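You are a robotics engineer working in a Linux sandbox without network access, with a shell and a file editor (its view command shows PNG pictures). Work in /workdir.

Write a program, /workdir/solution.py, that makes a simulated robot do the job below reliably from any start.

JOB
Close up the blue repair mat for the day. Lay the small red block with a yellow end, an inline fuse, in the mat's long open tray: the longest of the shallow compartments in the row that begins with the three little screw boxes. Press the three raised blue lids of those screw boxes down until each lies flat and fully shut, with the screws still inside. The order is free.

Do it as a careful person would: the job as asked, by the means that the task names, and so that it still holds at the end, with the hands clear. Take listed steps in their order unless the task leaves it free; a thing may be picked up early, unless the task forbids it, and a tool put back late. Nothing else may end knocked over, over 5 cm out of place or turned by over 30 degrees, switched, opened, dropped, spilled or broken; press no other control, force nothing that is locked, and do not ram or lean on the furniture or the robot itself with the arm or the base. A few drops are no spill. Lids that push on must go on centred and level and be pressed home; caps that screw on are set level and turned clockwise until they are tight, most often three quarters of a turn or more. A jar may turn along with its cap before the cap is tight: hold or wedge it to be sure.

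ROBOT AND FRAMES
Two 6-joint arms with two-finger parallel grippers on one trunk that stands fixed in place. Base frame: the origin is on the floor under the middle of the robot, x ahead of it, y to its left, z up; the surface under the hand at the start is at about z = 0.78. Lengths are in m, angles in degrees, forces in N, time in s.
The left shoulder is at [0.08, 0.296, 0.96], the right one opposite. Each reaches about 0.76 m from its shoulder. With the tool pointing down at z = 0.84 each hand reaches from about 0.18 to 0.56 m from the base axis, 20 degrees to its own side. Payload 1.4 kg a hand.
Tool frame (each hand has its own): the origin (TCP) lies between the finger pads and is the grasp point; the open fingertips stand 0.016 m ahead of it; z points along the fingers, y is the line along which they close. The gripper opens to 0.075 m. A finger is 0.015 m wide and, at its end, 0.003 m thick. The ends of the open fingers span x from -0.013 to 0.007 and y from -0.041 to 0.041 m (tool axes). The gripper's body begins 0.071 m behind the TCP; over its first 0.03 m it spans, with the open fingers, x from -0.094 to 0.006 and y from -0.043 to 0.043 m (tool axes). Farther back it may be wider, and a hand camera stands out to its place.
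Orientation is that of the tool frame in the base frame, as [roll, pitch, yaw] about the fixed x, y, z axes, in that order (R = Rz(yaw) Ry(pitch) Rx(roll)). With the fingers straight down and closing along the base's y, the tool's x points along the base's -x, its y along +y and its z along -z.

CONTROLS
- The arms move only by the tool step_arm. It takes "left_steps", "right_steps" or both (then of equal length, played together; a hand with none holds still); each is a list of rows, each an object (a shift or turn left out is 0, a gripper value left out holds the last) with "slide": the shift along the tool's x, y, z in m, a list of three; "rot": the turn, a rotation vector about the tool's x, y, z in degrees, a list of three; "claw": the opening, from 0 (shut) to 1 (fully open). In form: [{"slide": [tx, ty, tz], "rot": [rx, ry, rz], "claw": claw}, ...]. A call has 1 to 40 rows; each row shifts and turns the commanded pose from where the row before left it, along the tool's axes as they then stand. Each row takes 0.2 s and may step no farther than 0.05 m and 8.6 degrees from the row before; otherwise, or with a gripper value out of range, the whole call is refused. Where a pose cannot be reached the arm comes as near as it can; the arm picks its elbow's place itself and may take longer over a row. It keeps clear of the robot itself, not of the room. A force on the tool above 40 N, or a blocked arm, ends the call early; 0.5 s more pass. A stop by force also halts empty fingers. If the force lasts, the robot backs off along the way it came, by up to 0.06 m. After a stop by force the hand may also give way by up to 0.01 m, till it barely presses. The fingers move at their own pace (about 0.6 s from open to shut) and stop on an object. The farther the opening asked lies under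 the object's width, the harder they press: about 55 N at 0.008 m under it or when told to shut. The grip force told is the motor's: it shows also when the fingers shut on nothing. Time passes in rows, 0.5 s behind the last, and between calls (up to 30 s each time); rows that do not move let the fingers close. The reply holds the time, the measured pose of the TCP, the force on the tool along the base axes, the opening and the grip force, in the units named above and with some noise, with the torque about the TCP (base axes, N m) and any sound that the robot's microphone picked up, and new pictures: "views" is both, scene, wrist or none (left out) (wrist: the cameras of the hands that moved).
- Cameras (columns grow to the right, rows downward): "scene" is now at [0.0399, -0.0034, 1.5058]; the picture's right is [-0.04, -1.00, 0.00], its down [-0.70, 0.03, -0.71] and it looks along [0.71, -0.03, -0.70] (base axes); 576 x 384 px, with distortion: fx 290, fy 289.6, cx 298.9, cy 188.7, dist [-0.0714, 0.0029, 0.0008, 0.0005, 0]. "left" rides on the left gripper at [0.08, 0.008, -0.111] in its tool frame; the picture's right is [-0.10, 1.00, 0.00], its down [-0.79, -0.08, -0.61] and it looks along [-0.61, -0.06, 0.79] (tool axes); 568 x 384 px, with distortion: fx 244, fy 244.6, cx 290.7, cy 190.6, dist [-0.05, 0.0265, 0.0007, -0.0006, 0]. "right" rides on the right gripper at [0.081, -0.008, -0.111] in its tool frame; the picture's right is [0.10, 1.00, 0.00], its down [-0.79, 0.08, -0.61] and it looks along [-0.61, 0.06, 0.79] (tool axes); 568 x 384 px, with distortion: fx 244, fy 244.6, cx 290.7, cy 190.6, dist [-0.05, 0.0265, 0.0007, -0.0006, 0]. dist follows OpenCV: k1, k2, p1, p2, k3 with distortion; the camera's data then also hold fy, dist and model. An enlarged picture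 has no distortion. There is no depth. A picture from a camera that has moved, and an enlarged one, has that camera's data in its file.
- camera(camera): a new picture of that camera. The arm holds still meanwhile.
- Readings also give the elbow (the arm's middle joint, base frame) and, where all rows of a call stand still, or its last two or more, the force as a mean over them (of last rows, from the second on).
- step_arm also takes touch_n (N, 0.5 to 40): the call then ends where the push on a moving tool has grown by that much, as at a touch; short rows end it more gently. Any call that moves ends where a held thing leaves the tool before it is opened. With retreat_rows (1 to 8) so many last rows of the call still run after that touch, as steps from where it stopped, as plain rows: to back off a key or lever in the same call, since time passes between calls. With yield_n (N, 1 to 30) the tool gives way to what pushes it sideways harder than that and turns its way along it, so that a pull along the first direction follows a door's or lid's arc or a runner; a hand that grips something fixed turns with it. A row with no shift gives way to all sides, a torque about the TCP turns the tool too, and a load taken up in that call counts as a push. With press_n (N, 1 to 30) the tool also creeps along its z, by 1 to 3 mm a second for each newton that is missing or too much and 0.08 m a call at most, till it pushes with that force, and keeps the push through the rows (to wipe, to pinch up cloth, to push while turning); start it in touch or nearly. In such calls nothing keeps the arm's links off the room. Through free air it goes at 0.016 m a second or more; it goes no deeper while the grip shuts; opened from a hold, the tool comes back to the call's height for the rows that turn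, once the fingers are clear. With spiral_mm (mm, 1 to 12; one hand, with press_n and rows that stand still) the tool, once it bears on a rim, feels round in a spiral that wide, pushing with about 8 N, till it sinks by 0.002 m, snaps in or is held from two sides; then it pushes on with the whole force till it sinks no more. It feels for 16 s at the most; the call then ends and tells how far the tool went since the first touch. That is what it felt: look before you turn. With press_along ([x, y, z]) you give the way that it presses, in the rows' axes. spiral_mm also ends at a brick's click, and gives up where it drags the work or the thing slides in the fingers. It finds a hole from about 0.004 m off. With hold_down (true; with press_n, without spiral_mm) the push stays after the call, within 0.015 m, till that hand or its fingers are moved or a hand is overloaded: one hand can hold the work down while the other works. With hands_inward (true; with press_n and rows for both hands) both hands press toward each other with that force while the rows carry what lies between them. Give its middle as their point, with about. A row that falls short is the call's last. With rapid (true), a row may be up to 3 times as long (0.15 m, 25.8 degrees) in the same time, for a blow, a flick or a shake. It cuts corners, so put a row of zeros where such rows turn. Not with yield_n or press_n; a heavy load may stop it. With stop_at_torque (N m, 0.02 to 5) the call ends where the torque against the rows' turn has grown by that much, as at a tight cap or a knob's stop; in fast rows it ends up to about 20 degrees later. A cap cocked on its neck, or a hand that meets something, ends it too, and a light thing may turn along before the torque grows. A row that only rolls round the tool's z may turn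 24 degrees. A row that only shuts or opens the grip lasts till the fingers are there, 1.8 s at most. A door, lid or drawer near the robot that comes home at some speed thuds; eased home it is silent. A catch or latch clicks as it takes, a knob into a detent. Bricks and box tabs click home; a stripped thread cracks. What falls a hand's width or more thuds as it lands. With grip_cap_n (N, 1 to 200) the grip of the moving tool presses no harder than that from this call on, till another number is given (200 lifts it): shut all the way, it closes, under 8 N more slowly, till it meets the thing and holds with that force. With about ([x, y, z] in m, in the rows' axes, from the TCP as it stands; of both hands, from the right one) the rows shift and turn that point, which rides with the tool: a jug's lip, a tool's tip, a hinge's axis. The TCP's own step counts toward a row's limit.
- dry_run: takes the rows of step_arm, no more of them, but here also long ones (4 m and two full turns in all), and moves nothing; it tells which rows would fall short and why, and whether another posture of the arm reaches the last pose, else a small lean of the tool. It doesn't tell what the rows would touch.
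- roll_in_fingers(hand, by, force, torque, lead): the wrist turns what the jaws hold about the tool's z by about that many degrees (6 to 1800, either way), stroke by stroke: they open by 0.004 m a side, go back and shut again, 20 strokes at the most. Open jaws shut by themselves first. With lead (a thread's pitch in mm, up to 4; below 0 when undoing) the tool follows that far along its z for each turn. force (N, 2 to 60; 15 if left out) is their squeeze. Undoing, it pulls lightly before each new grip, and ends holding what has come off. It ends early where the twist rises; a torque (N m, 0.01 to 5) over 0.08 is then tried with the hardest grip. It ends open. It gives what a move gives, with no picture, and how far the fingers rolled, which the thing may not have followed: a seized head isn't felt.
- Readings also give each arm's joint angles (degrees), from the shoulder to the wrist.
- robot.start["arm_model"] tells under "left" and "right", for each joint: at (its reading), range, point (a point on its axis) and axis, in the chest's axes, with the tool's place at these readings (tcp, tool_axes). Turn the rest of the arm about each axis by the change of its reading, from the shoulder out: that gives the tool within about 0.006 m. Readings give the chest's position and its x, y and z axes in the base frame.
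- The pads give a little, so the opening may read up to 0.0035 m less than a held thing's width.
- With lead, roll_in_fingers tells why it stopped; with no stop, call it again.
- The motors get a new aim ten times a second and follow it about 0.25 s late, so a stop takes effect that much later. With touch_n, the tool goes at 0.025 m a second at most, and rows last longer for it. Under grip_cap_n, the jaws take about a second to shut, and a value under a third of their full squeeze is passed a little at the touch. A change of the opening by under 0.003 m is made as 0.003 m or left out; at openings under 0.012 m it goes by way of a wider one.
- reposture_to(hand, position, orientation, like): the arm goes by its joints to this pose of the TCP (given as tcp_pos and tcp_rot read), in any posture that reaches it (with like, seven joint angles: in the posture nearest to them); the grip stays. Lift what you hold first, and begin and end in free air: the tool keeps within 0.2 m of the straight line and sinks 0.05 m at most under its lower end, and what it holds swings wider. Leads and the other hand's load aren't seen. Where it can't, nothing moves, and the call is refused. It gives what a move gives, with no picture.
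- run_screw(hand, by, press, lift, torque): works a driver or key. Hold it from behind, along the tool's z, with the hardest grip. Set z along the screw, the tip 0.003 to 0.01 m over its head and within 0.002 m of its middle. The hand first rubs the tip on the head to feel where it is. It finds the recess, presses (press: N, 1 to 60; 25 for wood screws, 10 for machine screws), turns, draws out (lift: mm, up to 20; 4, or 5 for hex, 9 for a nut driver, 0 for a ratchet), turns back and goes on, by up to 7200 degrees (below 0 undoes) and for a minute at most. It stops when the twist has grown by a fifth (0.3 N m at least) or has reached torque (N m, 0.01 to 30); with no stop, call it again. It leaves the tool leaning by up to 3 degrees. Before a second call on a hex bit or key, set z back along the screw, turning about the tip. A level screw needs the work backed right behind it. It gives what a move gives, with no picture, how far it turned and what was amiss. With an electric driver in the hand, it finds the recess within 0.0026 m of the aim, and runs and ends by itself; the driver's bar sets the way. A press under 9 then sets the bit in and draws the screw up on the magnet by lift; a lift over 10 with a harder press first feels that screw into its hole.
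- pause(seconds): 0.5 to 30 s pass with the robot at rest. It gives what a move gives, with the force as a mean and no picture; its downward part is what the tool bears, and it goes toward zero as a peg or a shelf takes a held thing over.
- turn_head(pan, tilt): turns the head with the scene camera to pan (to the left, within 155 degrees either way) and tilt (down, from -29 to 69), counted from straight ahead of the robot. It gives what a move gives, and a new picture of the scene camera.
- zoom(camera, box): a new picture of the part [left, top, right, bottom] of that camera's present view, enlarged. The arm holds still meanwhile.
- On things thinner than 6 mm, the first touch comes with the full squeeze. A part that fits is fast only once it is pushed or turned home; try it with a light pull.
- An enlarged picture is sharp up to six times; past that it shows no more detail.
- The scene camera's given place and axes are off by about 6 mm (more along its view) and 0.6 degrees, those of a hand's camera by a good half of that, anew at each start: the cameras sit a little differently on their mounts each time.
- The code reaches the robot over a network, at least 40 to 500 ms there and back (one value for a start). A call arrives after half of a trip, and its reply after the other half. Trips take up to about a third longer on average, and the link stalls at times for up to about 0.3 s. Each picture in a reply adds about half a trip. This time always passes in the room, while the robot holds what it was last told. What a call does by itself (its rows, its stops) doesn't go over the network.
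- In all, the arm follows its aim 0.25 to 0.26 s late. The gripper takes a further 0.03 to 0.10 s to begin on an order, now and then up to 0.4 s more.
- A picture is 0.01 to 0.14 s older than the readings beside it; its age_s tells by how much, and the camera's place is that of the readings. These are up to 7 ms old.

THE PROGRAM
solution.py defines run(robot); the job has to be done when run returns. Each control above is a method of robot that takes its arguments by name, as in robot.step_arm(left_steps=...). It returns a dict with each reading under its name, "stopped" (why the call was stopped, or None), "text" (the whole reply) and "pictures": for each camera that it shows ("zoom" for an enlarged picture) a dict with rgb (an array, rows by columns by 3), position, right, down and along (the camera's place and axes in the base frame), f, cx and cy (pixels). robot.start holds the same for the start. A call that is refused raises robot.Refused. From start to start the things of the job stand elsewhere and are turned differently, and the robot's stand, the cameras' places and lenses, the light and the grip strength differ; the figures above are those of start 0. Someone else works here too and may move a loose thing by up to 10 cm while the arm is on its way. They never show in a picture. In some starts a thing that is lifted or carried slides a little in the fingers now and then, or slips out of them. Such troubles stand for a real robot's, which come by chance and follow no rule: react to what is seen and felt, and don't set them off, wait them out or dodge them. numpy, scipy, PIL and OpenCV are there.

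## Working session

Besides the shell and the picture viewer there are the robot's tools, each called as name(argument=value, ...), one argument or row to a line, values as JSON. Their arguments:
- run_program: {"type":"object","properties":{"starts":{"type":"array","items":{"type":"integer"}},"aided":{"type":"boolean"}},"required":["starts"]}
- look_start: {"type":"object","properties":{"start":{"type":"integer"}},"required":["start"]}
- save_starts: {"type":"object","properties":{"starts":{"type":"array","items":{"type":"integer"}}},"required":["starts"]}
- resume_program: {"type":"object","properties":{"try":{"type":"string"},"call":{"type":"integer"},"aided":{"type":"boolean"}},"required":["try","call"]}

Start 0 reads:
time: 0.0
left_tcp_pos: [0.3156, 0.2356, 0.9786]
left_tcp_rot: [-179.8, 0.0, 179.9]
left_force: [-0.1, -0.4, -0.7]
left_torque: [-0.01, -0.01, 0.03]
left_finger_gap: 0.0751
left_finger_force: 0.1
left_joint angles: [12.1, 7.4, 0.0, 97.1, 75.5, 89.8, 12.0]
left_elbow: [0.1129, 0.289, 1.222]
right_tcp_pos: [0.2676, -0.0557, 1.0051]
right_tcp_rot: [-180.0, 0.3, 180.0]
right_force: [0.0, -0.5, -0.2]
right_torque: [-0.01, -0.02, -0.02]
right_finger_gap: 0.0751
right_finger_force: 0.1
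right_joint angles: [44.2, 17.6, 0.0, 78.4, 83.8, 90.2, 44.3]
right_elbow: [0.132, -0.23, 1.2119]
chest position: [-0.0001, -0.0, 0.9599]
chest axes: [[1.0, -0.0002, 0.0], [0.0002, 1.0, 0.0], [0.0, 0.0, 1.0]]
head pan, tilt: [-2.3, 44.4]
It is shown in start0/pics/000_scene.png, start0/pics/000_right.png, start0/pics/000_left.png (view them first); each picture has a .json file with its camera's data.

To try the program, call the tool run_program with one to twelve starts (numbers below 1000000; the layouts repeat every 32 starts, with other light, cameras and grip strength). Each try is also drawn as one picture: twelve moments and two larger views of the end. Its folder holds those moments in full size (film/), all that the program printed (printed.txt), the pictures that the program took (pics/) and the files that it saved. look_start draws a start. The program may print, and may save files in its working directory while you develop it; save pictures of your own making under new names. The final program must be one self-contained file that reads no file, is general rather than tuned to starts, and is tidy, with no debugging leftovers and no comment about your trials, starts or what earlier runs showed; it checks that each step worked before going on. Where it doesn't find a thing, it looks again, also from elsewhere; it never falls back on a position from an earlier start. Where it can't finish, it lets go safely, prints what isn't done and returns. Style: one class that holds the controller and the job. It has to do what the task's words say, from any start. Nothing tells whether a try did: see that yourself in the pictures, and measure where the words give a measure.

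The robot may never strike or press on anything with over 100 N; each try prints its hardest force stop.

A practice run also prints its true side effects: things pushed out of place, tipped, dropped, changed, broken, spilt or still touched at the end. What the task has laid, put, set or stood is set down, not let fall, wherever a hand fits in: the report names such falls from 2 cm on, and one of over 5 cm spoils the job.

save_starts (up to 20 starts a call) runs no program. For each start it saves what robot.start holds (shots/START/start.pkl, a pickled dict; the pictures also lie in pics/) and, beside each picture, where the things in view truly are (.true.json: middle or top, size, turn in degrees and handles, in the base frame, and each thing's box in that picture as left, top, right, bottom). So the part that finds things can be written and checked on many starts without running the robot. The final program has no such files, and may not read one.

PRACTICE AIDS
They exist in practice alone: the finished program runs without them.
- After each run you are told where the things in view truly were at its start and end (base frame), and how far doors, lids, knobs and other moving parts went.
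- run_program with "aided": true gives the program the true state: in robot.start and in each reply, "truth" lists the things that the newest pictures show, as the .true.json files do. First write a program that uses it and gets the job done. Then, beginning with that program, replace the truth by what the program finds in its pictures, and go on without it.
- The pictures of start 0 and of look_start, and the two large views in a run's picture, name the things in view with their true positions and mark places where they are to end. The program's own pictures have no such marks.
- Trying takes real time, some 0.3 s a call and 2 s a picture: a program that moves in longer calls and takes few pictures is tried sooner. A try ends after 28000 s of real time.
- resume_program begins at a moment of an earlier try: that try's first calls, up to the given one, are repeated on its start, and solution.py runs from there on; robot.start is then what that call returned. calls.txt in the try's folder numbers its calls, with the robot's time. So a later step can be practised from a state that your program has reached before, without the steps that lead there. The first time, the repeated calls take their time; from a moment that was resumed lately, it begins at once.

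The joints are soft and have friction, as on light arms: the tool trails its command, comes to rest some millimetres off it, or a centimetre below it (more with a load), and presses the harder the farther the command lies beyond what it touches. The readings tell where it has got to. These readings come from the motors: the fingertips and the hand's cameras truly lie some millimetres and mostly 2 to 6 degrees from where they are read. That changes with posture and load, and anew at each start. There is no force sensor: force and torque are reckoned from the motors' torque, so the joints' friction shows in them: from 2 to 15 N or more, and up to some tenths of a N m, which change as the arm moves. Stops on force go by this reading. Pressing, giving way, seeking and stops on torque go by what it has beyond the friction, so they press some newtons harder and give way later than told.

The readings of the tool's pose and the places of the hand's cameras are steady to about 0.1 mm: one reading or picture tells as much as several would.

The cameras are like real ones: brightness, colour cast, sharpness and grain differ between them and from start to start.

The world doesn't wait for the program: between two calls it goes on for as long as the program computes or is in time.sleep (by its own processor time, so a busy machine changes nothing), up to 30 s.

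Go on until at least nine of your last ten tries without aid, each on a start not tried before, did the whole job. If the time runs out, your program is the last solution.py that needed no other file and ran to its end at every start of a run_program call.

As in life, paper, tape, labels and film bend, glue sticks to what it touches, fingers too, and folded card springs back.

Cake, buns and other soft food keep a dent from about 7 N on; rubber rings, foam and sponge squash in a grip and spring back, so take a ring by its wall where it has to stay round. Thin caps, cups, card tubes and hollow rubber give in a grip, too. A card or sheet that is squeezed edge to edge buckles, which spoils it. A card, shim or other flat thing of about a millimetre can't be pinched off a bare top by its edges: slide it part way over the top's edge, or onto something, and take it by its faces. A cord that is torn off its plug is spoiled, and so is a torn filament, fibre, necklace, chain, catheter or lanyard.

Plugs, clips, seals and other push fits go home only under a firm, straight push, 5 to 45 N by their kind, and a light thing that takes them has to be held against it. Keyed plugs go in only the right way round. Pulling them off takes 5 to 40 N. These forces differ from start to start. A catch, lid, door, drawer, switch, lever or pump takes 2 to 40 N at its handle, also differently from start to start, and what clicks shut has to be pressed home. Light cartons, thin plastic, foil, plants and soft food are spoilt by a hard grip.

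```bash
cd /workdir; ls -laR . | head -50; cat start0/pics/*.json; nproc; free -g; python3 -V; pip list 2>/dev/null
```

```text
.:
total 16
drwxr-xr-x  4 agent agent 4096 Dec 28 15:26 .
drwxr-xr-x 22 root  root  4096 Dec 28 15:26 ..
drwxr-xr-x  2 agent agent 4096 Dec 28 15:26 pics
drwxr-xr-x  3 agent agent 4096 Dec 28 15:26 start0

./pics:
total 8
drwxr-xr-x 2 agent agent 4096 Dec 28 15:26 .
drwxr-xr-x 4 agent agent 4096 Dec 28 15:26 ..

./start0:
total 12
drwxr-xr-x 3 agent agent 4096 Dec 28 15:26 .
drwxr-xr-x 4 agent agent 4096 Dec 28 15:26 ..
drwxr-xr-x 2 agent agent 4096 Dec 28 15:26 pics

./start0/pics:
total 960
drwxr-xr-x 2 agent agent   4096 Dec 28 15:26 .
drwxr-xr-x 3 agent agent   4096 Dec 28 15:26 ..
-rw-r--r-- 1 agent agent    275 Jan  1  1970 000_left.json
-rw-r--r-- 1 agent agent 293309 Jan  1  1970 000_left.png
-rw-r--r-- 1 agent agent    276 Jan  1  1970 000_right.json
-rw-r--r-- 1 agent agent 314688 Jan  1  1970 000_right.png
-rw-r--r-- 1 agent agent    278 Jan  1  1970 000_scene.json
-rw-r--r-- 1 agent agent 349492 Jan  1  1970 000_scene.png
{"position": [0.2356, 0.2446, 1.0893], "right": [0.0986, 0.9951, -0.0047], "down": [0.788, -0.0752, 0.6111], "along": [0.6077, -0.064, -0.7916], "f": 244.0, "cx": 290.7, "cy": 190.6, "fy": 244.6, "dist": [-0.05, 0.0265, 0.0007, -0.0006, 0], "model": "radial", "age_s": 0.043}{"position": [0.1865, -0.0631, 1.1155], "right": [-0.0979, 0.9952, -0.0011], "down": [0.7849, 0.0779, 0.6148], "along": [0.612, 0.0594, -0.7887], "f": 244.0, "cx": 290.7, "cy": 190.6, "fy": 244.6, "dist": [-0.05, 0.0265, 0.0007, -0.0006, 0], "model": "radial", "age_s": 0.052}{"position": [0.0399, -0.0034, 1.5058], "right": [-0.0402, -0.9992, 0.0], "down": [-0.6988, 0.0281, -0.7147], "along": [0.7142, -0.0288, -0.6994], "f": 290.0, "cx": 298.9, "cy":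 188.7, "fy": 289.6, "dist": [-0.0714, 0.0029, 0.0008, 0.0005, 0], "model": "radial", "age_s": 0.047}2
               total        used        free      shared  buff/cache   available
Mem:               3           0           3           0           0           3
Swap:              0           0           0
Python 3.13.15
```

View /workdir/start0/pics/000_scene.png

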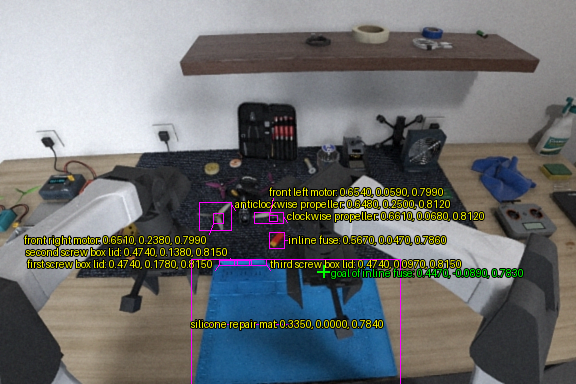

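View /workdir/start0/pics/000_right.png

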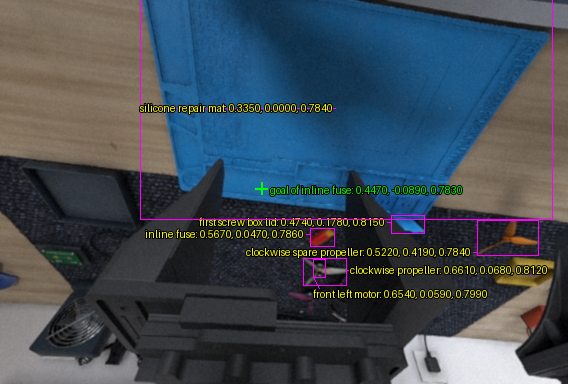

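View /workdir/start0/pics/000_left.png

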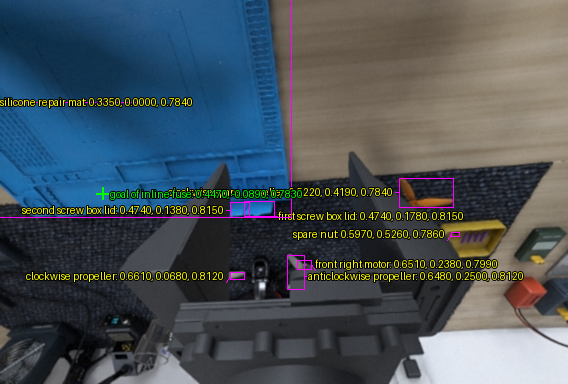

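save_starts(
  starts=[0,1,2,3,4,5,6,7,8,9,10,11,12,13,14,15,16,17,18,19],
)

```text
shots/0: start.pkl, pics/000_scene.true.json, pics/000_right.true.json, pics/000_left.true.json
shots/1: start.pkl, pics/000_scene.true.json, pics/000_right.true.json, pics/000_left.true.json
shots/2: start.pkl, pics/000_scene.true.json, pics/000_right.true.json, pics/000_left.true.json
shots/3: start.pkl, pics/000_scene.true.json, pics/000_right.true.json, pics/000_left.true.json
shots/4: start.pkl, pics/000_scene.true.json, pics/000_right.true.json, pics/000_left.true.json
shots/5: start.pkl, pics/000_scene.true.json, pics/000_right.true.json, pics/000_left.true.json
shots/6: start.pkl, pics/000_scene.true.json, pics/000_right.true.json, pics/000_left.true.json
shots/7: start.pkl, pics/000_scene.true.json, pics/000_right.true.json, pics/000_left.true.json
shots/8: start.pkl, pics/000_scene.true.json, pics/000_right.true.json, pics/000_left.true.json
shots/9: start.pkl, pics/000_scene.true.json, pics/000_right.true.json, pics/000_left.true.json
shots/10: start.pkl, pics/000_scene.true.json, pics/000_right.true.json, pics/000_left.true.json
shots/11: start.pkl, pics/000_scene.true.json, pics/000_right.true.json, pics/000_left.true.json
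shots/12: start.pkl, pics/000_scene.true.json, pics/000_right.true.json, pics/000_left.true.json
shots/13: start.pkl, pics/000_scene.true.json, pics/000_right.true.json, pics/000_left.true.json
shots/14: start.pkl, pics/000_scene.true.json, pics/000_right.true.json, pics/000_left.true.json
shots/15: start.pkl, pics/000_scene.true.json, pics/000_right.true.json, pics/000_left.true.json
shots/16: start.pkl, pics/000_scene.true.json, pics/000_right.true.json, pics/000_left.true.json
shots/17: start.pkl, pics/000_scene.true.json, pics/000_right.true.json, pics/000_left.true.json
shots/18: start.pkl, pics/000_scene.true.json, pics/000_right.true.json, pics/000_left.true.json
shots/19: start.pkl, pics/000_scene.true.json, pics/000_right.true.json, pics/000_left.true.json
```

```bash
cd /workdir; ls -R shots | head -40; cat shots/0/pics/*.true.json; python3 -c "
import numpy, scipy, cv2, PIL; print(numpy.__version__, scipy.__version__, cv2.__version__, PIL.__version__)"
```

```text
shots:
0
1
10
11
12
13
14
15
16
17
18
19
2
3
4
5
6
7
8
9

shots/0:
pics
start.pkl

shots/0/pics:
000_left.json
000_left.png
000_left.true.json
000_right.json
000_right.png
000_right.true.json
000_scene.json
000_scene.png
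000_scene.true.json

shots/1:
pics
start.pkl
{"time_s": 0.0, "things": [{"name": "inline fuse", "centre": [0.567, 0.047, 0.786], "size": [0.053, 0.02, 0.013], "yaw": 144.0, "tilt": 0, "foot_top_z": [0.78, 0.793]}, {"name": "long mat tray", "top": [0.447, -0.089, 0.783], "size": [0.11, 0.048], "yaw": -90.0}, {"name": "first screw box lid", "centre": [0.474, 0.178, 0.815], "handles": [[0.464, 0.178, 0.842]], "moves": "turns", "axis": [0.0, 1.0, 0.0], "pivot": [0.484, 0.178, 0.79], "now": 70.0, "shut_open": [0.0, 150.0], "box": [244, 201, 274, 216]}, {"name": "second screw box lid", "centre": [0.474, 0.138, 0.815], "handles": [[0.464, 0.138, 0.842]], "moves": "turns", "axis": [0.0, 1.0, 0.0], "pivot": [0.484, 0.138, 0.79], "now": 70.0, "shut_open": [0.0, 150.0], "box": [230, 202, 249, 217]}, {"name": "third screw box lid", "centre": [0.474, 0.097, 0.815], "handles": [[0.464, 0.097, 0.842]], "moves": "turns", "axis": [0.0, 1.0, 0.0], "pivot": [0.484, 0.097, 0.79], "now": 70.0, "shut_open": [0.0, 150.0]}, {"name": "silicone repair mat", "centre": [0.335, 0.0, 0.784], "size": [0.45, 0.3, 0.009], "yaw": -90.0, "tilt": 0, "foot_top_z": [0.78, 0.789], "box": [-10, -12, 291, 217]}, {"name": "clockwise spare propeller", "centre": [0.522, 0.419, 0.784], "size": [0.107, 0.111, 0.008], "yaw": -40.0, "tilt": 0, "foot_top_z": [0.78, 0.788], "box": [399, 178, 453, 207]}, {"name": "anticlockwise propeller", "centre": [0.648, 0.25, 0.812], "size": [0.104, 0.113, 0.008], "yaw": -90.0, "tilt": 0, "foot_top_z": [0.808, 0.816], "box": [287, 255, 304, 289]}, {"name": "front right motor", "centre": [0.651, 0.238, 0.799], "moves": "turns", "axis": [0.0, 0.0, 1.0], "pivot": [0.651, 0.238, 0.792], "now": -0.0, "shut_open": [0.0, 360.0], "box": [297, 260, 311, 269]}, {"name": "clockwise propeller",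 "centre": [0.661, 0.068, 0.812], "size": [0.108, 0.11, 0.008], "yaw": -90.0, "tilt": 0, "foot_top_z": [0.808, 0.816], "box": [230, 272, 244, 279]}, {"name": "front left motor", "centre": [0.654, 0.059, 0.799], "moves": "turns", "axis": [0.0, 0.0, 1.0], "pivot": [0.654, 0.059, 0.792], "now": -0.0, "shut_open": [0.0, 360.0]}, {"name": "spare nut", "centre": [0.597, 0.526, 0.786], "size": [0.009, 0.008, 0.007], "yaw": -90.0, "tilt": 0, "foot_top_z": [0.782, 0.789], "box": [451, 232, 459, 236]}]}{"time_s": 0.0, "things": [{"name": "inline fuse", "centre": [0.567, 0.047, 0.786], "size": [0.053, 0.02, 0.013], "yaw": 144.0, "tilt": 0, "foot_top_z": [0.78, 0.793], "box": [310, 228, 334, 246]}, {"name": "long mat tray", "top": [0.447, -0.089, 0.783], "size": [0.11, 0.048], "yaw": -90.0}, {"name": "first screw box lid", "centre": [0.474, 0.178, 0.815], "handles": [[0.464, 0.178, 0.842]], "moves": "turns", "axis": [0.0, 1.0, 0.0], "pivot": [0.484, 0.178, 0.79], "now": 70.0, "shut_open": [0.0, 150.0], "box": [391, 215, 424, 233]}, {"name": "second screw box lid", "centre": [0.474, 0.138, 0.815], "handles": [[0.464, 0.138, 0.842]], "moves": "turns", "axis": [0.0, 1.0, 0.0], "pivot": [0.484, 0.138, 0.79], "now": 70.0, "shut_open": [0.0, 150.0]}, {"name": "third screw box lid", "centre": [0.474, 0.097, 0.815], "handles": [[0.464, 0.097, 0.842]], "moves": "turns", "axis": [0.0, 1.0, 0.0], "pivot": [0.484, 0.097, 0.79], "now": 70.0, "shut_open": [0.0, 150.0]}, {"name": "silicone repair mat", "centre": [0.335, 0.0, 0.784], "size": [0.45, 0.3, 0.009], "yaw": -90.0, "tilt": 0, "foot_top_z": [0.78, 0.789], "box": [140, -8, 552, 219]}, {"name": "clockwise spare propeller", "centre": [0.522, 0.419, 0.784], "size": [0.107, 0.111, 0.008], "yaw": -40.0, "tilt": 0, "foot_top_z": [0.78, 0.788], "box":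 [477, 220, 538, 255]}, {"name": "anticlockwise propeller", "centre": [0.648, 0.25, 0.812], "size": [0.104, 0.113, 0.008], "yaw": -90.0, "tilt": 0, "foot_top_z": [0.808, 0.816]}, {"name": "front right motor", "centre": [0.651, 0.238, 0.799], "moves": "turns", "axis": [0.0, 0.0, 1.0], "pivot": [0.651, 0.238, 0.792], "now": -0.0, "shut_open": [0.0, 360.0]}, {"name": "clockwise propeller", "centre": [0.661, 0.068, 0.812], "size": [0.108, 0.11, 0.008], "yaw": -90.0, "tilt": 0, "foot_top_z": [0.808, 0.816], "box": [303, 258, 346, 285]}, {"name": "front left motor", "centre": [0.654, 0.059, 0.799], "moves": "turns", "axis": [0.0, 0.0, 1.0], "pivot": [0.654, 0.059, 0.792], "now": -0.0, "shut_open": [0.0, 360.0], "box": [313, 259, 325, 277]}, {"name": "spare nut", "centre": [0.597, 0.526, 0.786], "size": [0.009, 0.008, 0.007], "yaw": -90.0, "tilt": 0, "foot_top_z": [0.782, 0.789]}]}{"time_s": 0.0, "things": [{"name": "inline fuse", "centre": [0.567, 0.047, 0.786], "size": [0.053, 0.02, 0.013], "yaw": 144.0, "tilt": 0, "foot_top_z": [0.78, 0.793], "box": [269, 232, 284, 248]}, {"name": "long mat tray", "top": [0.447, -0.089, 0.783], "size": [0.11, 0.048], "yaw": -90.0}, {"name": "first screw box lid", "centre": [0.474, 0.178, 0.815], "handles": [[0.464, 0.178, 0.842]], "moves": "turns", "axis": [0.0, 1.0, 0.0], "pivot": [0.484, 0.178, 0.79], "now": 70.0, "shut_open": [0.0, 150.0], "box": [219, 260, 237, 265]}, {"name": "second screw box lid", "centre": [0.474, 0.138, 0.815], "handles": [[0.464, 0.138, 0.842]], "moves": "turns", "axis": [0.0, 1.0, 0.0], "pivot": [0.484, 0.138, 0.79], "now": 70.0, "shut_open": [0.0, 150.0], "box": [234, 260, 251, 265]}, {"name": "third screw box lid", "centre": [0.474, 0.097, 0.815], "handles": [[0.464, 0.097, 0.842]], "moves": "turns", "axis": [0.0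, 1.0, 0.0], "pivot": [0.484, 0.097, 0.79], "now": 70.0, "shut_open": [0.0, 150.0], "box": [249, 259, 266, 265]}, {"name": "silicone repair mat", "centre": [0.335, 0.0, 0.784], "size": [0.45, 0.3, 0.009], "yaw": -90.0, "tilt": 0, "foot_top_z": [0.78, 0.789], "box": [191, 259, 400, 385]}, {"name": "clockwise spare propeller", "centre": [0.522, 0.419, 0.784], "size": [0.107, 0.111, 0.008], "yaw": -40.0, "tilt": 0, "foot_top_z": [0.78, 0.788]}, {"name": "anticlockwise propeller", "centre": [0.648, 0.25, 0.812], "size": [0.104, 0.113, 0.008], "yaw": -90.0, "tilt": 0, "foot_top_z": [0.808, 0.816], "box": [199, 202, 231, 230]}, {"name": "front right motor", "centre": [0.651, 0.238, 0.799], "moves": "turns", "axis": [0.0, 0.0, 1.0], "pivot": [0.651, 0.238, 0.792], "now": -0.0, "shut_open": [0.0, 360.0], "box": [213, 213, 223, 223]}, {"name": "clockwise propeller", "centre": [0.661, 0.068, 0.812], "size": [0.108, 0.11, 0.008], "yaw": -90.0, "tilt": 0, "foot_top_z": [0.808, 0.816], "box": [254, 212, 283, 223]}, {"name": "front left motor", "centre": [0.654, 0.059, 0.799], "moves": "turns", "axis": [0.0, 0.0, 1.0], "pivot": [0.654, 0.059, 0.792], "now": -0.0, "shut_open": [0.0, 360.0], "box": [269, 215, 277, 221]}, {"name": "spare nut", "centre": [0.597, 0.526, 0.786], "size": [0.009, 0.008, 0.007], "yaw": -90.0, "tilt": 0, "foot_top_z": [0.782, 0.789]}]}2.3.5 1.16.1 4.12.0 12.3.0
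```

save_starts(
  starts=[20,21,22,23,24,25,26,27,28,29,30,31],
)

```text
shots/20: start.pkl, pics/000_scene.true.json, pics/000_right.true.json, pics/000_left.true.json
shots/21: start.pkl, pics/000_scene.true.json, pics/000_right.true.json, pics/000_left.true.json
shots/22: start.pkl, pics/000_scene.true.json, pics/000_right.true.json, pics/000_left.true.json
shots/23: start.pkl, pics/000_scene.true.json, pics/000_right.true.json, pics/000_left.true.json
shots/24: start.pkl, pics/000_scene.true.json, pics/000_right.true.json, pics/000_left.true.json
shots/25: start.pkl, pics/000_scene.true.json, pics/000_right.true.json, pics/000_left.true.json
shots/26: start.pkl, pics/000_scene.true.json, pics/000_right.true.json, pics/000_left.true.json
shots/27: start.pkl, pics/000_scene.true.json, pics/000_right.true.json, pics/000_left.true.json
shots/28: start.pkl, pics/000_scene.true.json, pics/000_right.true.json, pics/000_left.true.json
shots/29: start.pkl, pics/000_scene.true.json, pics/000_right.true.json, pics/000_left.true.json
shots/30: start.pkl, pics/000_scene.true.json, pics/000_right.true.json, pics/000_left.true.json
shots/31: start.pkl, pics/000_scene.true.json, pics/000_right.true.json, pics/000_left.true.json
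```

```bash
cd /workdir; cat > summ.py <<'E'
import json,pickle,glob,numpy as np
for s in range(32):
    st=pickle.load(open(f'shots/{s}/start.pkl','rb'))
    T={}
    for c in ['scene','left','right']:
        for t in json.load(open(f'shots/{s}/pics/000_{c}.true.json'))['things']: T[t['name']]=t
    f=T.get('inline fuse',{});m=T['silicone repair mat'];tr=T['long mat tray']
    L=[T.get(n+' screw box lid',{}) for n in ['first','second','third']]
    print(s,'fuse',f.get('centre'),f.get('yaw'),f.get('size'),'mat',m['centre'],m['yaw'],m['size'],'tray',tr['top'],tr['size'],'lids',L[0].get('pivot'),[l.get('now') for l in L], st['left_tcp_pos'],st['right_tcp_pos'])
st=pickle.load(open(f'shots/0/start.pkl','rb'))
for k,v in st.items():
    if k!='pictures': print(k,':',v)
print({k:(v if k!='rgb' else v.shape) for k,v in st['pictures']['scene'].items()})
E
python3 summ.py
```

```text
0 fuse [0.567, 0.047, 0.786] 144.0 [0.053, 0.02, 0.013] mat [0.335, 0.0, 0.784] -90.0 [0.45, 0.3, 0.009] tray [0.447, -0.089, 0.783] [0.11, 0.048] lids [0.484, 0.178, 0.79] [70.0, 70.0, 70.0] [0.3156, 0.2356, 0.9786] [0.2676, -0.0557, 1.0051]
1 fuse [0.536, -0.221, 0.786] 102.0 [0.053, 0.02, 0.013] mat [0.335, -0.05, 0.784] -90.0 [0.45, 0.3, 0.009] tray [0.447, -0.139, 0.783] [0.11, 0.048] lids [0.484, 0.129, 0.79] [70.0, 70.0, 70.0] [0.2883, 0.1693, 1.0101] [0.2748, -0.4438, 0.9797]
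2 fuse [0.597, -0.073, 0.786] -39.0 [0.053, 0.02, 0.013] mat [0.385, -0.1, 0.784] -90.0 [0.45, 0.3, 0.009] tray [0.497, -0.189, 0.783] [0.11, 0.048] lids [0.534, 0.078, 0.79] [70.0, 70.0, 70.0] [0.3544, 0.1755, 0.954] [0.3519, -0.1801, 0.9534]
3 fuse [0.571, -0.211, 0.786] 90.0 [0.053, 0.02, 0.013] mat [0.335, -0.05, 0.784] -90.0 [0.45, 0.3, 0.009] tray [0.447, -0.139, 0.783] [0.11, 0.048] lids [0.484, 0.128, 0.79] [70.0, 70.0, 70.0] [0.2806, 0.1799, 1.0177] [0.276, -0.4461, 0.9975]
4 fuse [0.53, -0.099, 0.786] 107.0 [0.053, 0.02, 0.013] mat [0.335, -0.05, 0.784] -90.0 [0.45, 0.3, 0.009] tray [0.447, -0.139, 0.783] [0.11, 0.048] lids [0.484, 0.129, 0.79] [70.0, 70.0, 70.0] [0.3463, 0.1936, 0.9538] [0.3494, -0.4929, 0.9541]
5 fuse [0.602, -0.09, 0.786] 80.0 [0.053, 0.02, 0.013] mat [0.335, -0.05, 0.784] -90.0 [0.45, 0.3, 0.009] tray [0.447, -0.139, 0.783] [0.11, 0.048] lids [0.484, 0.128, 0.79] [70.0, 70.0, 70.0] [0.2875, 0.169, 1.0137] [0.3103, -0.1202, 0.9535]
6 fuse [0.606, -0.132, 0.786] -30.0 [0.053, 0.02, 0.013] mat [0.335, 0.0, 0.784] -90.0 [0.45, 0.3, 0.009] tray [0.447, -0.089, 0.783] [0.11, 0.048] lids [0.484, 0.178, 0.79] [70.0, 70.0, 70.0] [0.2765, 0.1851, 1.0166] [0.2889, -0.4185, 0.951]
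7 fuse [0.58, -0.236, 0.786] -2.0 [0.053, 0.02, 0.013] mat [0.335, -0.1, 0.784] -90.0 [0.45, 0.3, 0.009] tray [0.447, -0.189, 0.783] [0.11, 0.048] lids [0.484, 0.078, 0.79] [70.0, 70.0, 70.0] [0.319, 0.0994, 0.9552] [0.322, -0.5272, 0.951]
8 fuse [0.509, -0.335, 0.786] -95.0 [0.053, 0.02, 0.013] mat [0.335, -0.1, 0.784] -90.0 [0.45, 0.3, 0.009] tray [0.447, -0.189, 0.783] [0.11, 0.048] lids [0.484, 0.078, 0.79] [70.0, 70.0, 70.0] [0.3586, 0.1667, 0.9542] [0.2578, -0.471, 0.9946]
9 fuse [0.582, -0.275, 0.786] 76.0 [0.053, 0.02, 0.013] mat [0.385, -0.05, 0.784] -90.0 [0.45, 0.3, 0.009] tray [0.497, -0.139, 0.783] [0.11, 0.048] lids [0.534, 0.128, 0.79] [70.0, 70.0, 70.0] [0.3068, 0.1285, 0.9991] [0.2744, -0.4502, 0.9854]
10 fuse [0.616, -0.171, 0.786] 15.0 [0.053, 0.02, 0.013] mat [0.335, -0.1, 0.784] -90.0 [0.45, 0.3, 0.009] tray [0.447, -0.189, 0.783] [0.11, 0.048] lids [0.484, 0.078, 0.79] [70.0, 70.0, 70.0] [0.3616, 0.1616, 0.9533] [0.3254, -0.5244, 0.9549]
11 fuse [0.563, -0.16, 0.786] 176.0 [0.053, 0.02, 0.013] mat [0.335, 0.0, 0.784] -90.0 [0.45, 0.3, 0.009] tray [0.447, -0.089, 0.783] [0.11, 0.048] lids [0.484, 0.178, 0.79] [70.0, 70.0, 70.0] [0.3216, 0.2269, 1.0049] [0.2898, -0.4216, 0.9508]
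12 fuse [0.531, -0.011, 0.786] -48.0 [0.053, 0.02, 0.013] mat [0.335, 0.0, 0.784] -90.0 [0.45, 0.3, 0.009] tray [0.447, -0.089, 0.783] [0.11, 0.048] lids [0.484, 0.178, 0.79] [70.0, 70.0, 70.0] [0.3161, 0.2341, 0.9843] [0.321, -0.091, 0.9535]
13 fuse [0.614, -0.173, 0.786] -1.0 [0.053, 0.02, 0.013] mat [0.335, 0.0, 0.784] -90.0 [0.45, 0.3, 0.009] tray [0.447, -0.089, 0.783] [0.11, 0.048] lids [0.484, 0.178, 0.79] [70.0, 70.0, 70.0] [0.3637, 0.2786, 0.9533] [0.3635, -0.4684, 0.9526]
14 fuse [0.629, -0.232, 0.786] -23.0 [0.053, 0.02, 0.013] mat [0.335, -0.05, 0.784] -90.0 [0.45, 0.3, 0.009] tray [0.447, -0.139, 0.783] [0.11, 0.048] lids [0.484, 0.128, 0.79] [70.0, 70.0, 70.0] [0.3458, 0.1887, 0.9537] [0.2756, -0.444, 1.0084]
15 fuse [0.552, -0.079, 0.786] 136.0 [0.053, 0.02, 0.013] mat [0.335, 0.0, 0.784] -90.0 [0.45, 0.3, 0.009] tray [0.447, -0.089, 0.783] [0.11, 0.048] lids [0.484, 0.178, 0.79] [70.0, 70.0, 70.0] [0.3387, 0.2033, 0.9823] [0.367, -0.4622, 0.9523]
16 fuse [0.57, 0.002, 0.786] 67.0 [0.053, 0.02, 0.013] mat [0.335, 0.0, 0.784] -90.0 [0.45, 0.3, 0.009] tray [0.447, -0.089, 0.783] [0.11, 0.048] lids [0.484, 0.178, 0.79] [70.0, 70.0, 70.0] [0.3241, 0.2247, 0.9528] [0.3729, -0.4584, 0.9517]
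17 fuse [0.636, -0.182, 0.786] 23.0 [0.053, 0.02, 0.013] mat [0.335, 0.0, 0.784] -90.0 [0.45, 0.3, 0.009] tray [0.447, -0.089, 0.783] [0.11, 0.048] lids [0.484, 0.178, 0.79] [70.0, 70.0, 70.0] [0.3336, 0.2136, 0.9534] [0.2912, -0.4248, 0.9505]
18 fuse [0.591, -0.224, 0.786] 27.0 [0.053, 0.02, 0.013] mat [0.385, -0.05, 0.784] -90.0 [0.45, 0.3, 0.009] tray [0.497, -0.139, 0.783] [0.11, 0.048] lids [0.534, 0.128, 0.79] [70.0, 70.0, 70.0] [0.3065, 0.1304, 1.0014] [0.2735, -0.4458, 0.9746]
19 fuse [0.634, -0.201, 0.786] 134.0 [0.053, 0.02, 0.013] mat [0.335, -0.1, 0.784] -90.0 [0.45, 0.3, 0.009] tray [0.447, -0.189, 0.783] [0.11, 0.048] lids [0.484, 0.078, 0.79] [70.0, 70.0, 70.0] [0.3131, 0.1124, 0.9528] [0.3238, -0.5261, 0.9541]
20 fuse [0.538, -0.204, 0.786] -113.0 [0.053, 0.02, 0.013] mat [0.335, -0.05, 0.784] -90.0 [0.45, 0.3, 0.009] tray [0.447, -0.139, 0.783] [0.11, 0.048] lids [0.484, 0.128, 0.79] [70.0, 70.0, 70.0] [0.3504, 0.1793, 0.9537] [0.2766, -0.4452, 0.9863]
21 fuse [0.603, -0.133, 0.786] -126.0 [0.053, 0.02, 0.013] mat [0.335, -0.1, 0.784] -90.0 [0.45, 0.3, 0.009] tray [0.447, -0.189, 0.783] [0.11, 0.048] lids [0.484, 0.078, 0.79] [70.0, 70.0, 70.0] [0.2972, 0.1553, 0.9865] [0.2942, -0.157, 0.982]
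22 fuse [0.579, -0.193, 0.786] 114.0 [0.053, 0.02, 0.013] mat [0.335, -0.1, 0.784] -90.0 [0.45, 0.3, 0.009] tray [0.447, -0.189, 0.783] [0.11, 0.048] lids [0.484, 0.078, 0.79] [70.0, 70.0, 70.0] [0.2556, 0.0936, 0.9948] [0.2626, -0.4661, 0.9905]
23 fuse [0.581, -0.103, 0.786] 168.0 [0.053, 0.02, 0.013] mat [0.335, -0.1, 0.784] -90.0 [0.45, 0.3, 0.009] tray [0.447, -0.189, 0.783] [0.11, 0.048] lids [0.484, 0.078, 0.79] [70.0, 70.0, 70.0] [0.3072, 0.1271, 0.9969] [0.3129, -0.1166, 0.9539]
24 fuse [0.524, -0.163, 0.786] 71.0 [0.053, 0.02, 0.013] mat [0.335, -0.05, 0.784] -90.0 [0.45, 0.3, 0.009] tray [0.447, -0.139, 0.783] [0.11, 0.048] lids [0.484, 0.128, 0.79] [70.0, 70.0, 70.0] [0.3271, 0.2207, 1.0051] [0.2776, -0.4416, 0.986]
25 fuse [0.56, -0.017, 0.786] -74.0 [0.053, 0.02, 0.013] mat [0.335, -0.05, 0.784] -90.0 [0.45, 0.3, 0.009] tray [0.447, -0.139, 0.783] [0.11, 0.048] lids [0.484, 0.128, 0.79] [70.0, 70.0, 70.0] [0.3279, 0.2171, 0.9989] [0.3119, -0.1165, 0.9827]
26 fuse [0.658, -0.012, 0.786] 116.0 [0.053, 0.02, 0.013] mat [0.385, 0.0, 0.784] -90.0 [0.45, 0.3, 0.009] tray [0.497, -0.089, 0.783] [0.11, 0.048] lids [0.534, 0.178, 0.79] [70.0, 70.0, 70.0] [0.3053, 0.2472, 0.9533] [0.3645, -0.4659, 0.9524]
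27 fuse [0.639, -0.033, 0.786] -123.0 [0.053, 0.02, 0.013] mat [0.335, 0.0, 0.784] -90.0 [0.45, 0.3, 0.009] tray [0.447, -0.089, 0.783] [0.11, 0.048] lids [0.484, 0.179, 0.79] [70.0, 70.0, 70.0] [0.3015, 0.2539, 1.0245] [0.2902, -0.4148, 0.9716]
28 fuse [0.518, -0.071, 0.786] 113.0 [0.053, 0.02, 0.013] mat [0.335, -0.05, 0.784] -90.0 [0.45, 0.3, 0.009] tray [0.447, -0.139, 0.783] [0.11, 0.048] lids [0.484, 0.128, 0.79] [70.0, 70.0, 70.0] [0.3379, 0.2054, 0.9533] [0.2783, -0.4387, 0.9522]
29 fuse [0.639, -0.148, 0.786] 140.0 [0.053, 0.02, 0.013] mat [0.335, -0.1, 0.784] -90.0 [0.45, 0.3, 0.009] tray [0.447, -0.189, 0.783] [0.11, 0.048] lids [0.484, 0.078, 0.79] [70.0, 70.0, 70.0] [0.3601, 0.1669, 0.9545] [0.3538, -0.1745, 0.9532]
30 fuse [0.559, -0.057, 0.786] 138.0 [0.053, 0.02, 0.013] mat [0.335, -0.1, 0.784] -90.0 [0.45, 0.3, 0.009] tray [0.447, -0.189, 0.783] [0.11, 0.048] lids [0.484, 0.078, 0.79] [70.0, 70.0, 70.0] [0.3113, 0.1156, 0.9536] [0.3304, -0.518, 0.9546]
31 fuse [0.615, -0.203, 0.786] -121.0 [0.053, 0.02, 0.013] mat [0.385, -0.1, 0.784] -90.0 [0.45, 0.3, 0.009] tray [0.497, -0.189, 0.783] [0.11, 0.048] lids [0.534, 0.078, 0.79] [70.0, 70.0, 70.0] [0.2597, 0.082, 0.9879] [0.2621, -0.4662, 0.972]
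stopped : None
text : time: 0.0
left_tcp_pos: [0.3156, 0.2356, 0.9786]
left_tcp_rot: [-179.8, 0.0, 179.9]
left_force: [-0.1, -0.4, -0.7]
left_torque: [-0.01, -0.01, 0.03]
left_finger_gap: 0.0751
left_finger_force: 0.1
left_joint angles: [12.1, 7.4, 0.0, 97.1, 75.5, 89.8, 12.0]
left_elbow: [0.1129, 0.289, 1.222]
right_tcp_pos: [0.2676, -0.0557, 1.0051]
right_tcp_rot: [-180.0, 0.3, 180.0]
right_force: [0.0, -0.5, -0.2]
right_torque: [-0.01, -0.02, -0.02]
right_finger_gap: 0.0751
right_finger_force: 0.1
right_joint angles: [44.2, 17.6, 0.0, 78.4, 83.8, 90.2, 44.3]
right_elbow: [0.132, -0.23, 1.2119]
chest position: [-0.0001, -0.0, 0.9599]
chest axes: [[1.0, -0.0002, 0.0], [0.0002, 1.0, 0.0], [0.0, 0.0, 1.0]]
head pan, tilt: [-2.3, 44.4]
time : 0.0
left_tcp_pos : [0.3156, 0.2356, 0.9786]
left_tcp_rot : [-179.8, 0.0, 179.9]
left_force : [-0.1, -0.4, -0.7]
left_torque : [-0.01, -0.01, 0.03]
left_finger_gap : 0.0751
left_finger_force : 0.1
left_joint angles : [12.1, 7.4, 0.0, 97.1, 75.5, 89.8, 12.0]
left_elbow : [0.1129, 0.289, 1.222]
right_tcp_pos : [0.2676, -0.0557, 1.0051]
right_tcp_rot : [-180.0, 0.3, 180.0]
right_force : [0.0, -0.5, -0.2]
right_torque : [-0.01, -0.02, -0.02]
right_finger_gap : 0.0751
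right_finger_force : 0.1
right_joint angles : [44.2, 17.6, 0.0, 78.4, 83.8, 90.2, 44.3]
right_elbow : [0.132, -0.23, 1.2119]
chest position : [-0.0001, -0.0, 0.9599]
chest axes : [[1.0, -0.0002, 0.0], [0.0002, 1.0, 0.0], [0.0, 0.0, 1.0]]
head pan, tilt : [-2.3, 44.4]
arm_model : {'left': {'at': [12.06, 7.38, 0.0, 97.06, 75.51, 89.78, 11.97], 'range': [[-148.0, 173.0], [-88.0, 118.0], [0.0, 0.0], [2.0, 175.0], [-88.0, 88.0], [2.0, 178.0], [-118.0, 118.0]], 'point': [[0.06, 0.3, -0.0409], [0.0796, 0.2958, 0.0], [0.0796, 0.2958, 0.0], [0.1127, 0.2887, 0.2618], [0.3594, 0.236, 0.2588], [0.398, 0.2277, 0.1849], [0.3594, 0.2359, 0.1495]], 'axis': [[0.0, 0.0, -1.0], [0.209, 0.9779, 0.0], [0.0, 0.0, 0.0], [0.209, 0.9779, 0.0], [0.209, 0.9779, 0.0], [0.9779, -0.209, 0.0009], [-0.0001, 0.0039, 1.0]], 'slides': [False, False, False, False, False, False, False], 'tcp': [0.3154, 0.2354, 0.0185], 'tool_axes': [[-1.0, 0.0017, -0.0001], [0.0017, 1.0, -0.0039], [0.0001, -0.0039, -1.0]]}, 'right': {'at': [44.23, 17.61, 0.0, 78.42, 83.75, 90.22, 44.25], 'range': [[-148.0, 173.0], [-88.0, 118.0], [0.0, 0.0], [2.0, 175.0], [-88.0, 88.0], [2.0, 178.0], [-118.0, 118.0]], 'point': [[0.06, -0.3, -0.0409], [0.0743, -0.286, 0.0], [0.0743, -0.286, 0.0], [0.1316, -0.2303, 0.2516], [0.3107, -0.056, 0.2856], [0.3392, -0.0282, 0.2117], [0.3111, -0.0558, 0.1763]], 'axis': [[0.0, 0.0, 1.0], [-0.6975, 0.7166, 0.0], [0.0, 0.0, 0.0], [-0.6975, 0.7166, 0.0], [-0.6975, 0.7166, 0.0], [-0.7166, -0.6975, -0.0038], [0.0054, -0.0001, -1.0]], 'slides': [False, False, False, False, False, False, False], 'tcp': [0.2678, -0.0558, 0.045], 'tool_axes': [[-1.0, 0.0004, -0.0054], [0.0004, 1.0, -0.0001], [0.0054, -0.0001, -1.0]]}}
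{'position': array([ 0.0399, -0.0034,  1.5058]), 'right': array([-0.0402, -0.9992,  0.    ]), 'down': array([-0.6988,  0.0281, -0.7147]), 'along': array([ 0.7142, -0.0288, -0.6994]), 'f': 290.0, 'cx': 298.9, 'cy': 188.7, 'fy': 289.6, 'dist': array([-0.0714,  0.0029,  0.0008,  0.0005,  0.    ]), 'model': 'radial', 'age_s': 0.047, 'rgb': (384, 576, 3)}
```

```bash
cd /workdir; mkdir -p v; cat > mont.py <<'E'
import sys,cv2,numpy as np
def mont(files,out,cols,crop=None,scale=1,label=True):
    ims=[]
    for f in files:
        im=cv2.imread(f)
        if crop: im=im[crop[1]:crop[3],crop[0]:crop[2]]
        im=cv2.resize(im,None,fx=scale,fy=scale,interpolation=cv2.INTER_CUBIC if scale>1 else cv2.INTER_AREA)
        if label: cv2.putText(im,f[-32:],(3,12),0,0.4,(0,255,255),1)
        ims.append(im)
    H=max(i.shape[0] for i in ims);W=max(i.shape[1] for i in ims)
    ims=[cv2.copyMakeBorder(i,0,H-i.shape[0],0,W-i.shape[1],0) for i in ims]
    while len(ims)%cols: ims.append(np.zeros_like(ims[0]))
    cv2.imwrite(out,np.vstack([np.hstack(ims[i:i+cols]) for i in range(0,len(ims),cols)]))
if __name__=='__main__':
    mont(sys.argv[4:],sys.argv[1],int(sys.argv[2]),scale=float(sys.argv[3]))
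E
python3 -c "
from mont import *
mont([f'shots/{s}/pics/000_scene.png' for s in range(0,9)],'v/a.png',3)
mont([f'shots/{s}/pics/000_scene.png' for s in range(9,25)],'v/b.png',4,crop=(150,130,480,330),scale=1.4)
"
```

```text
(no output)
```

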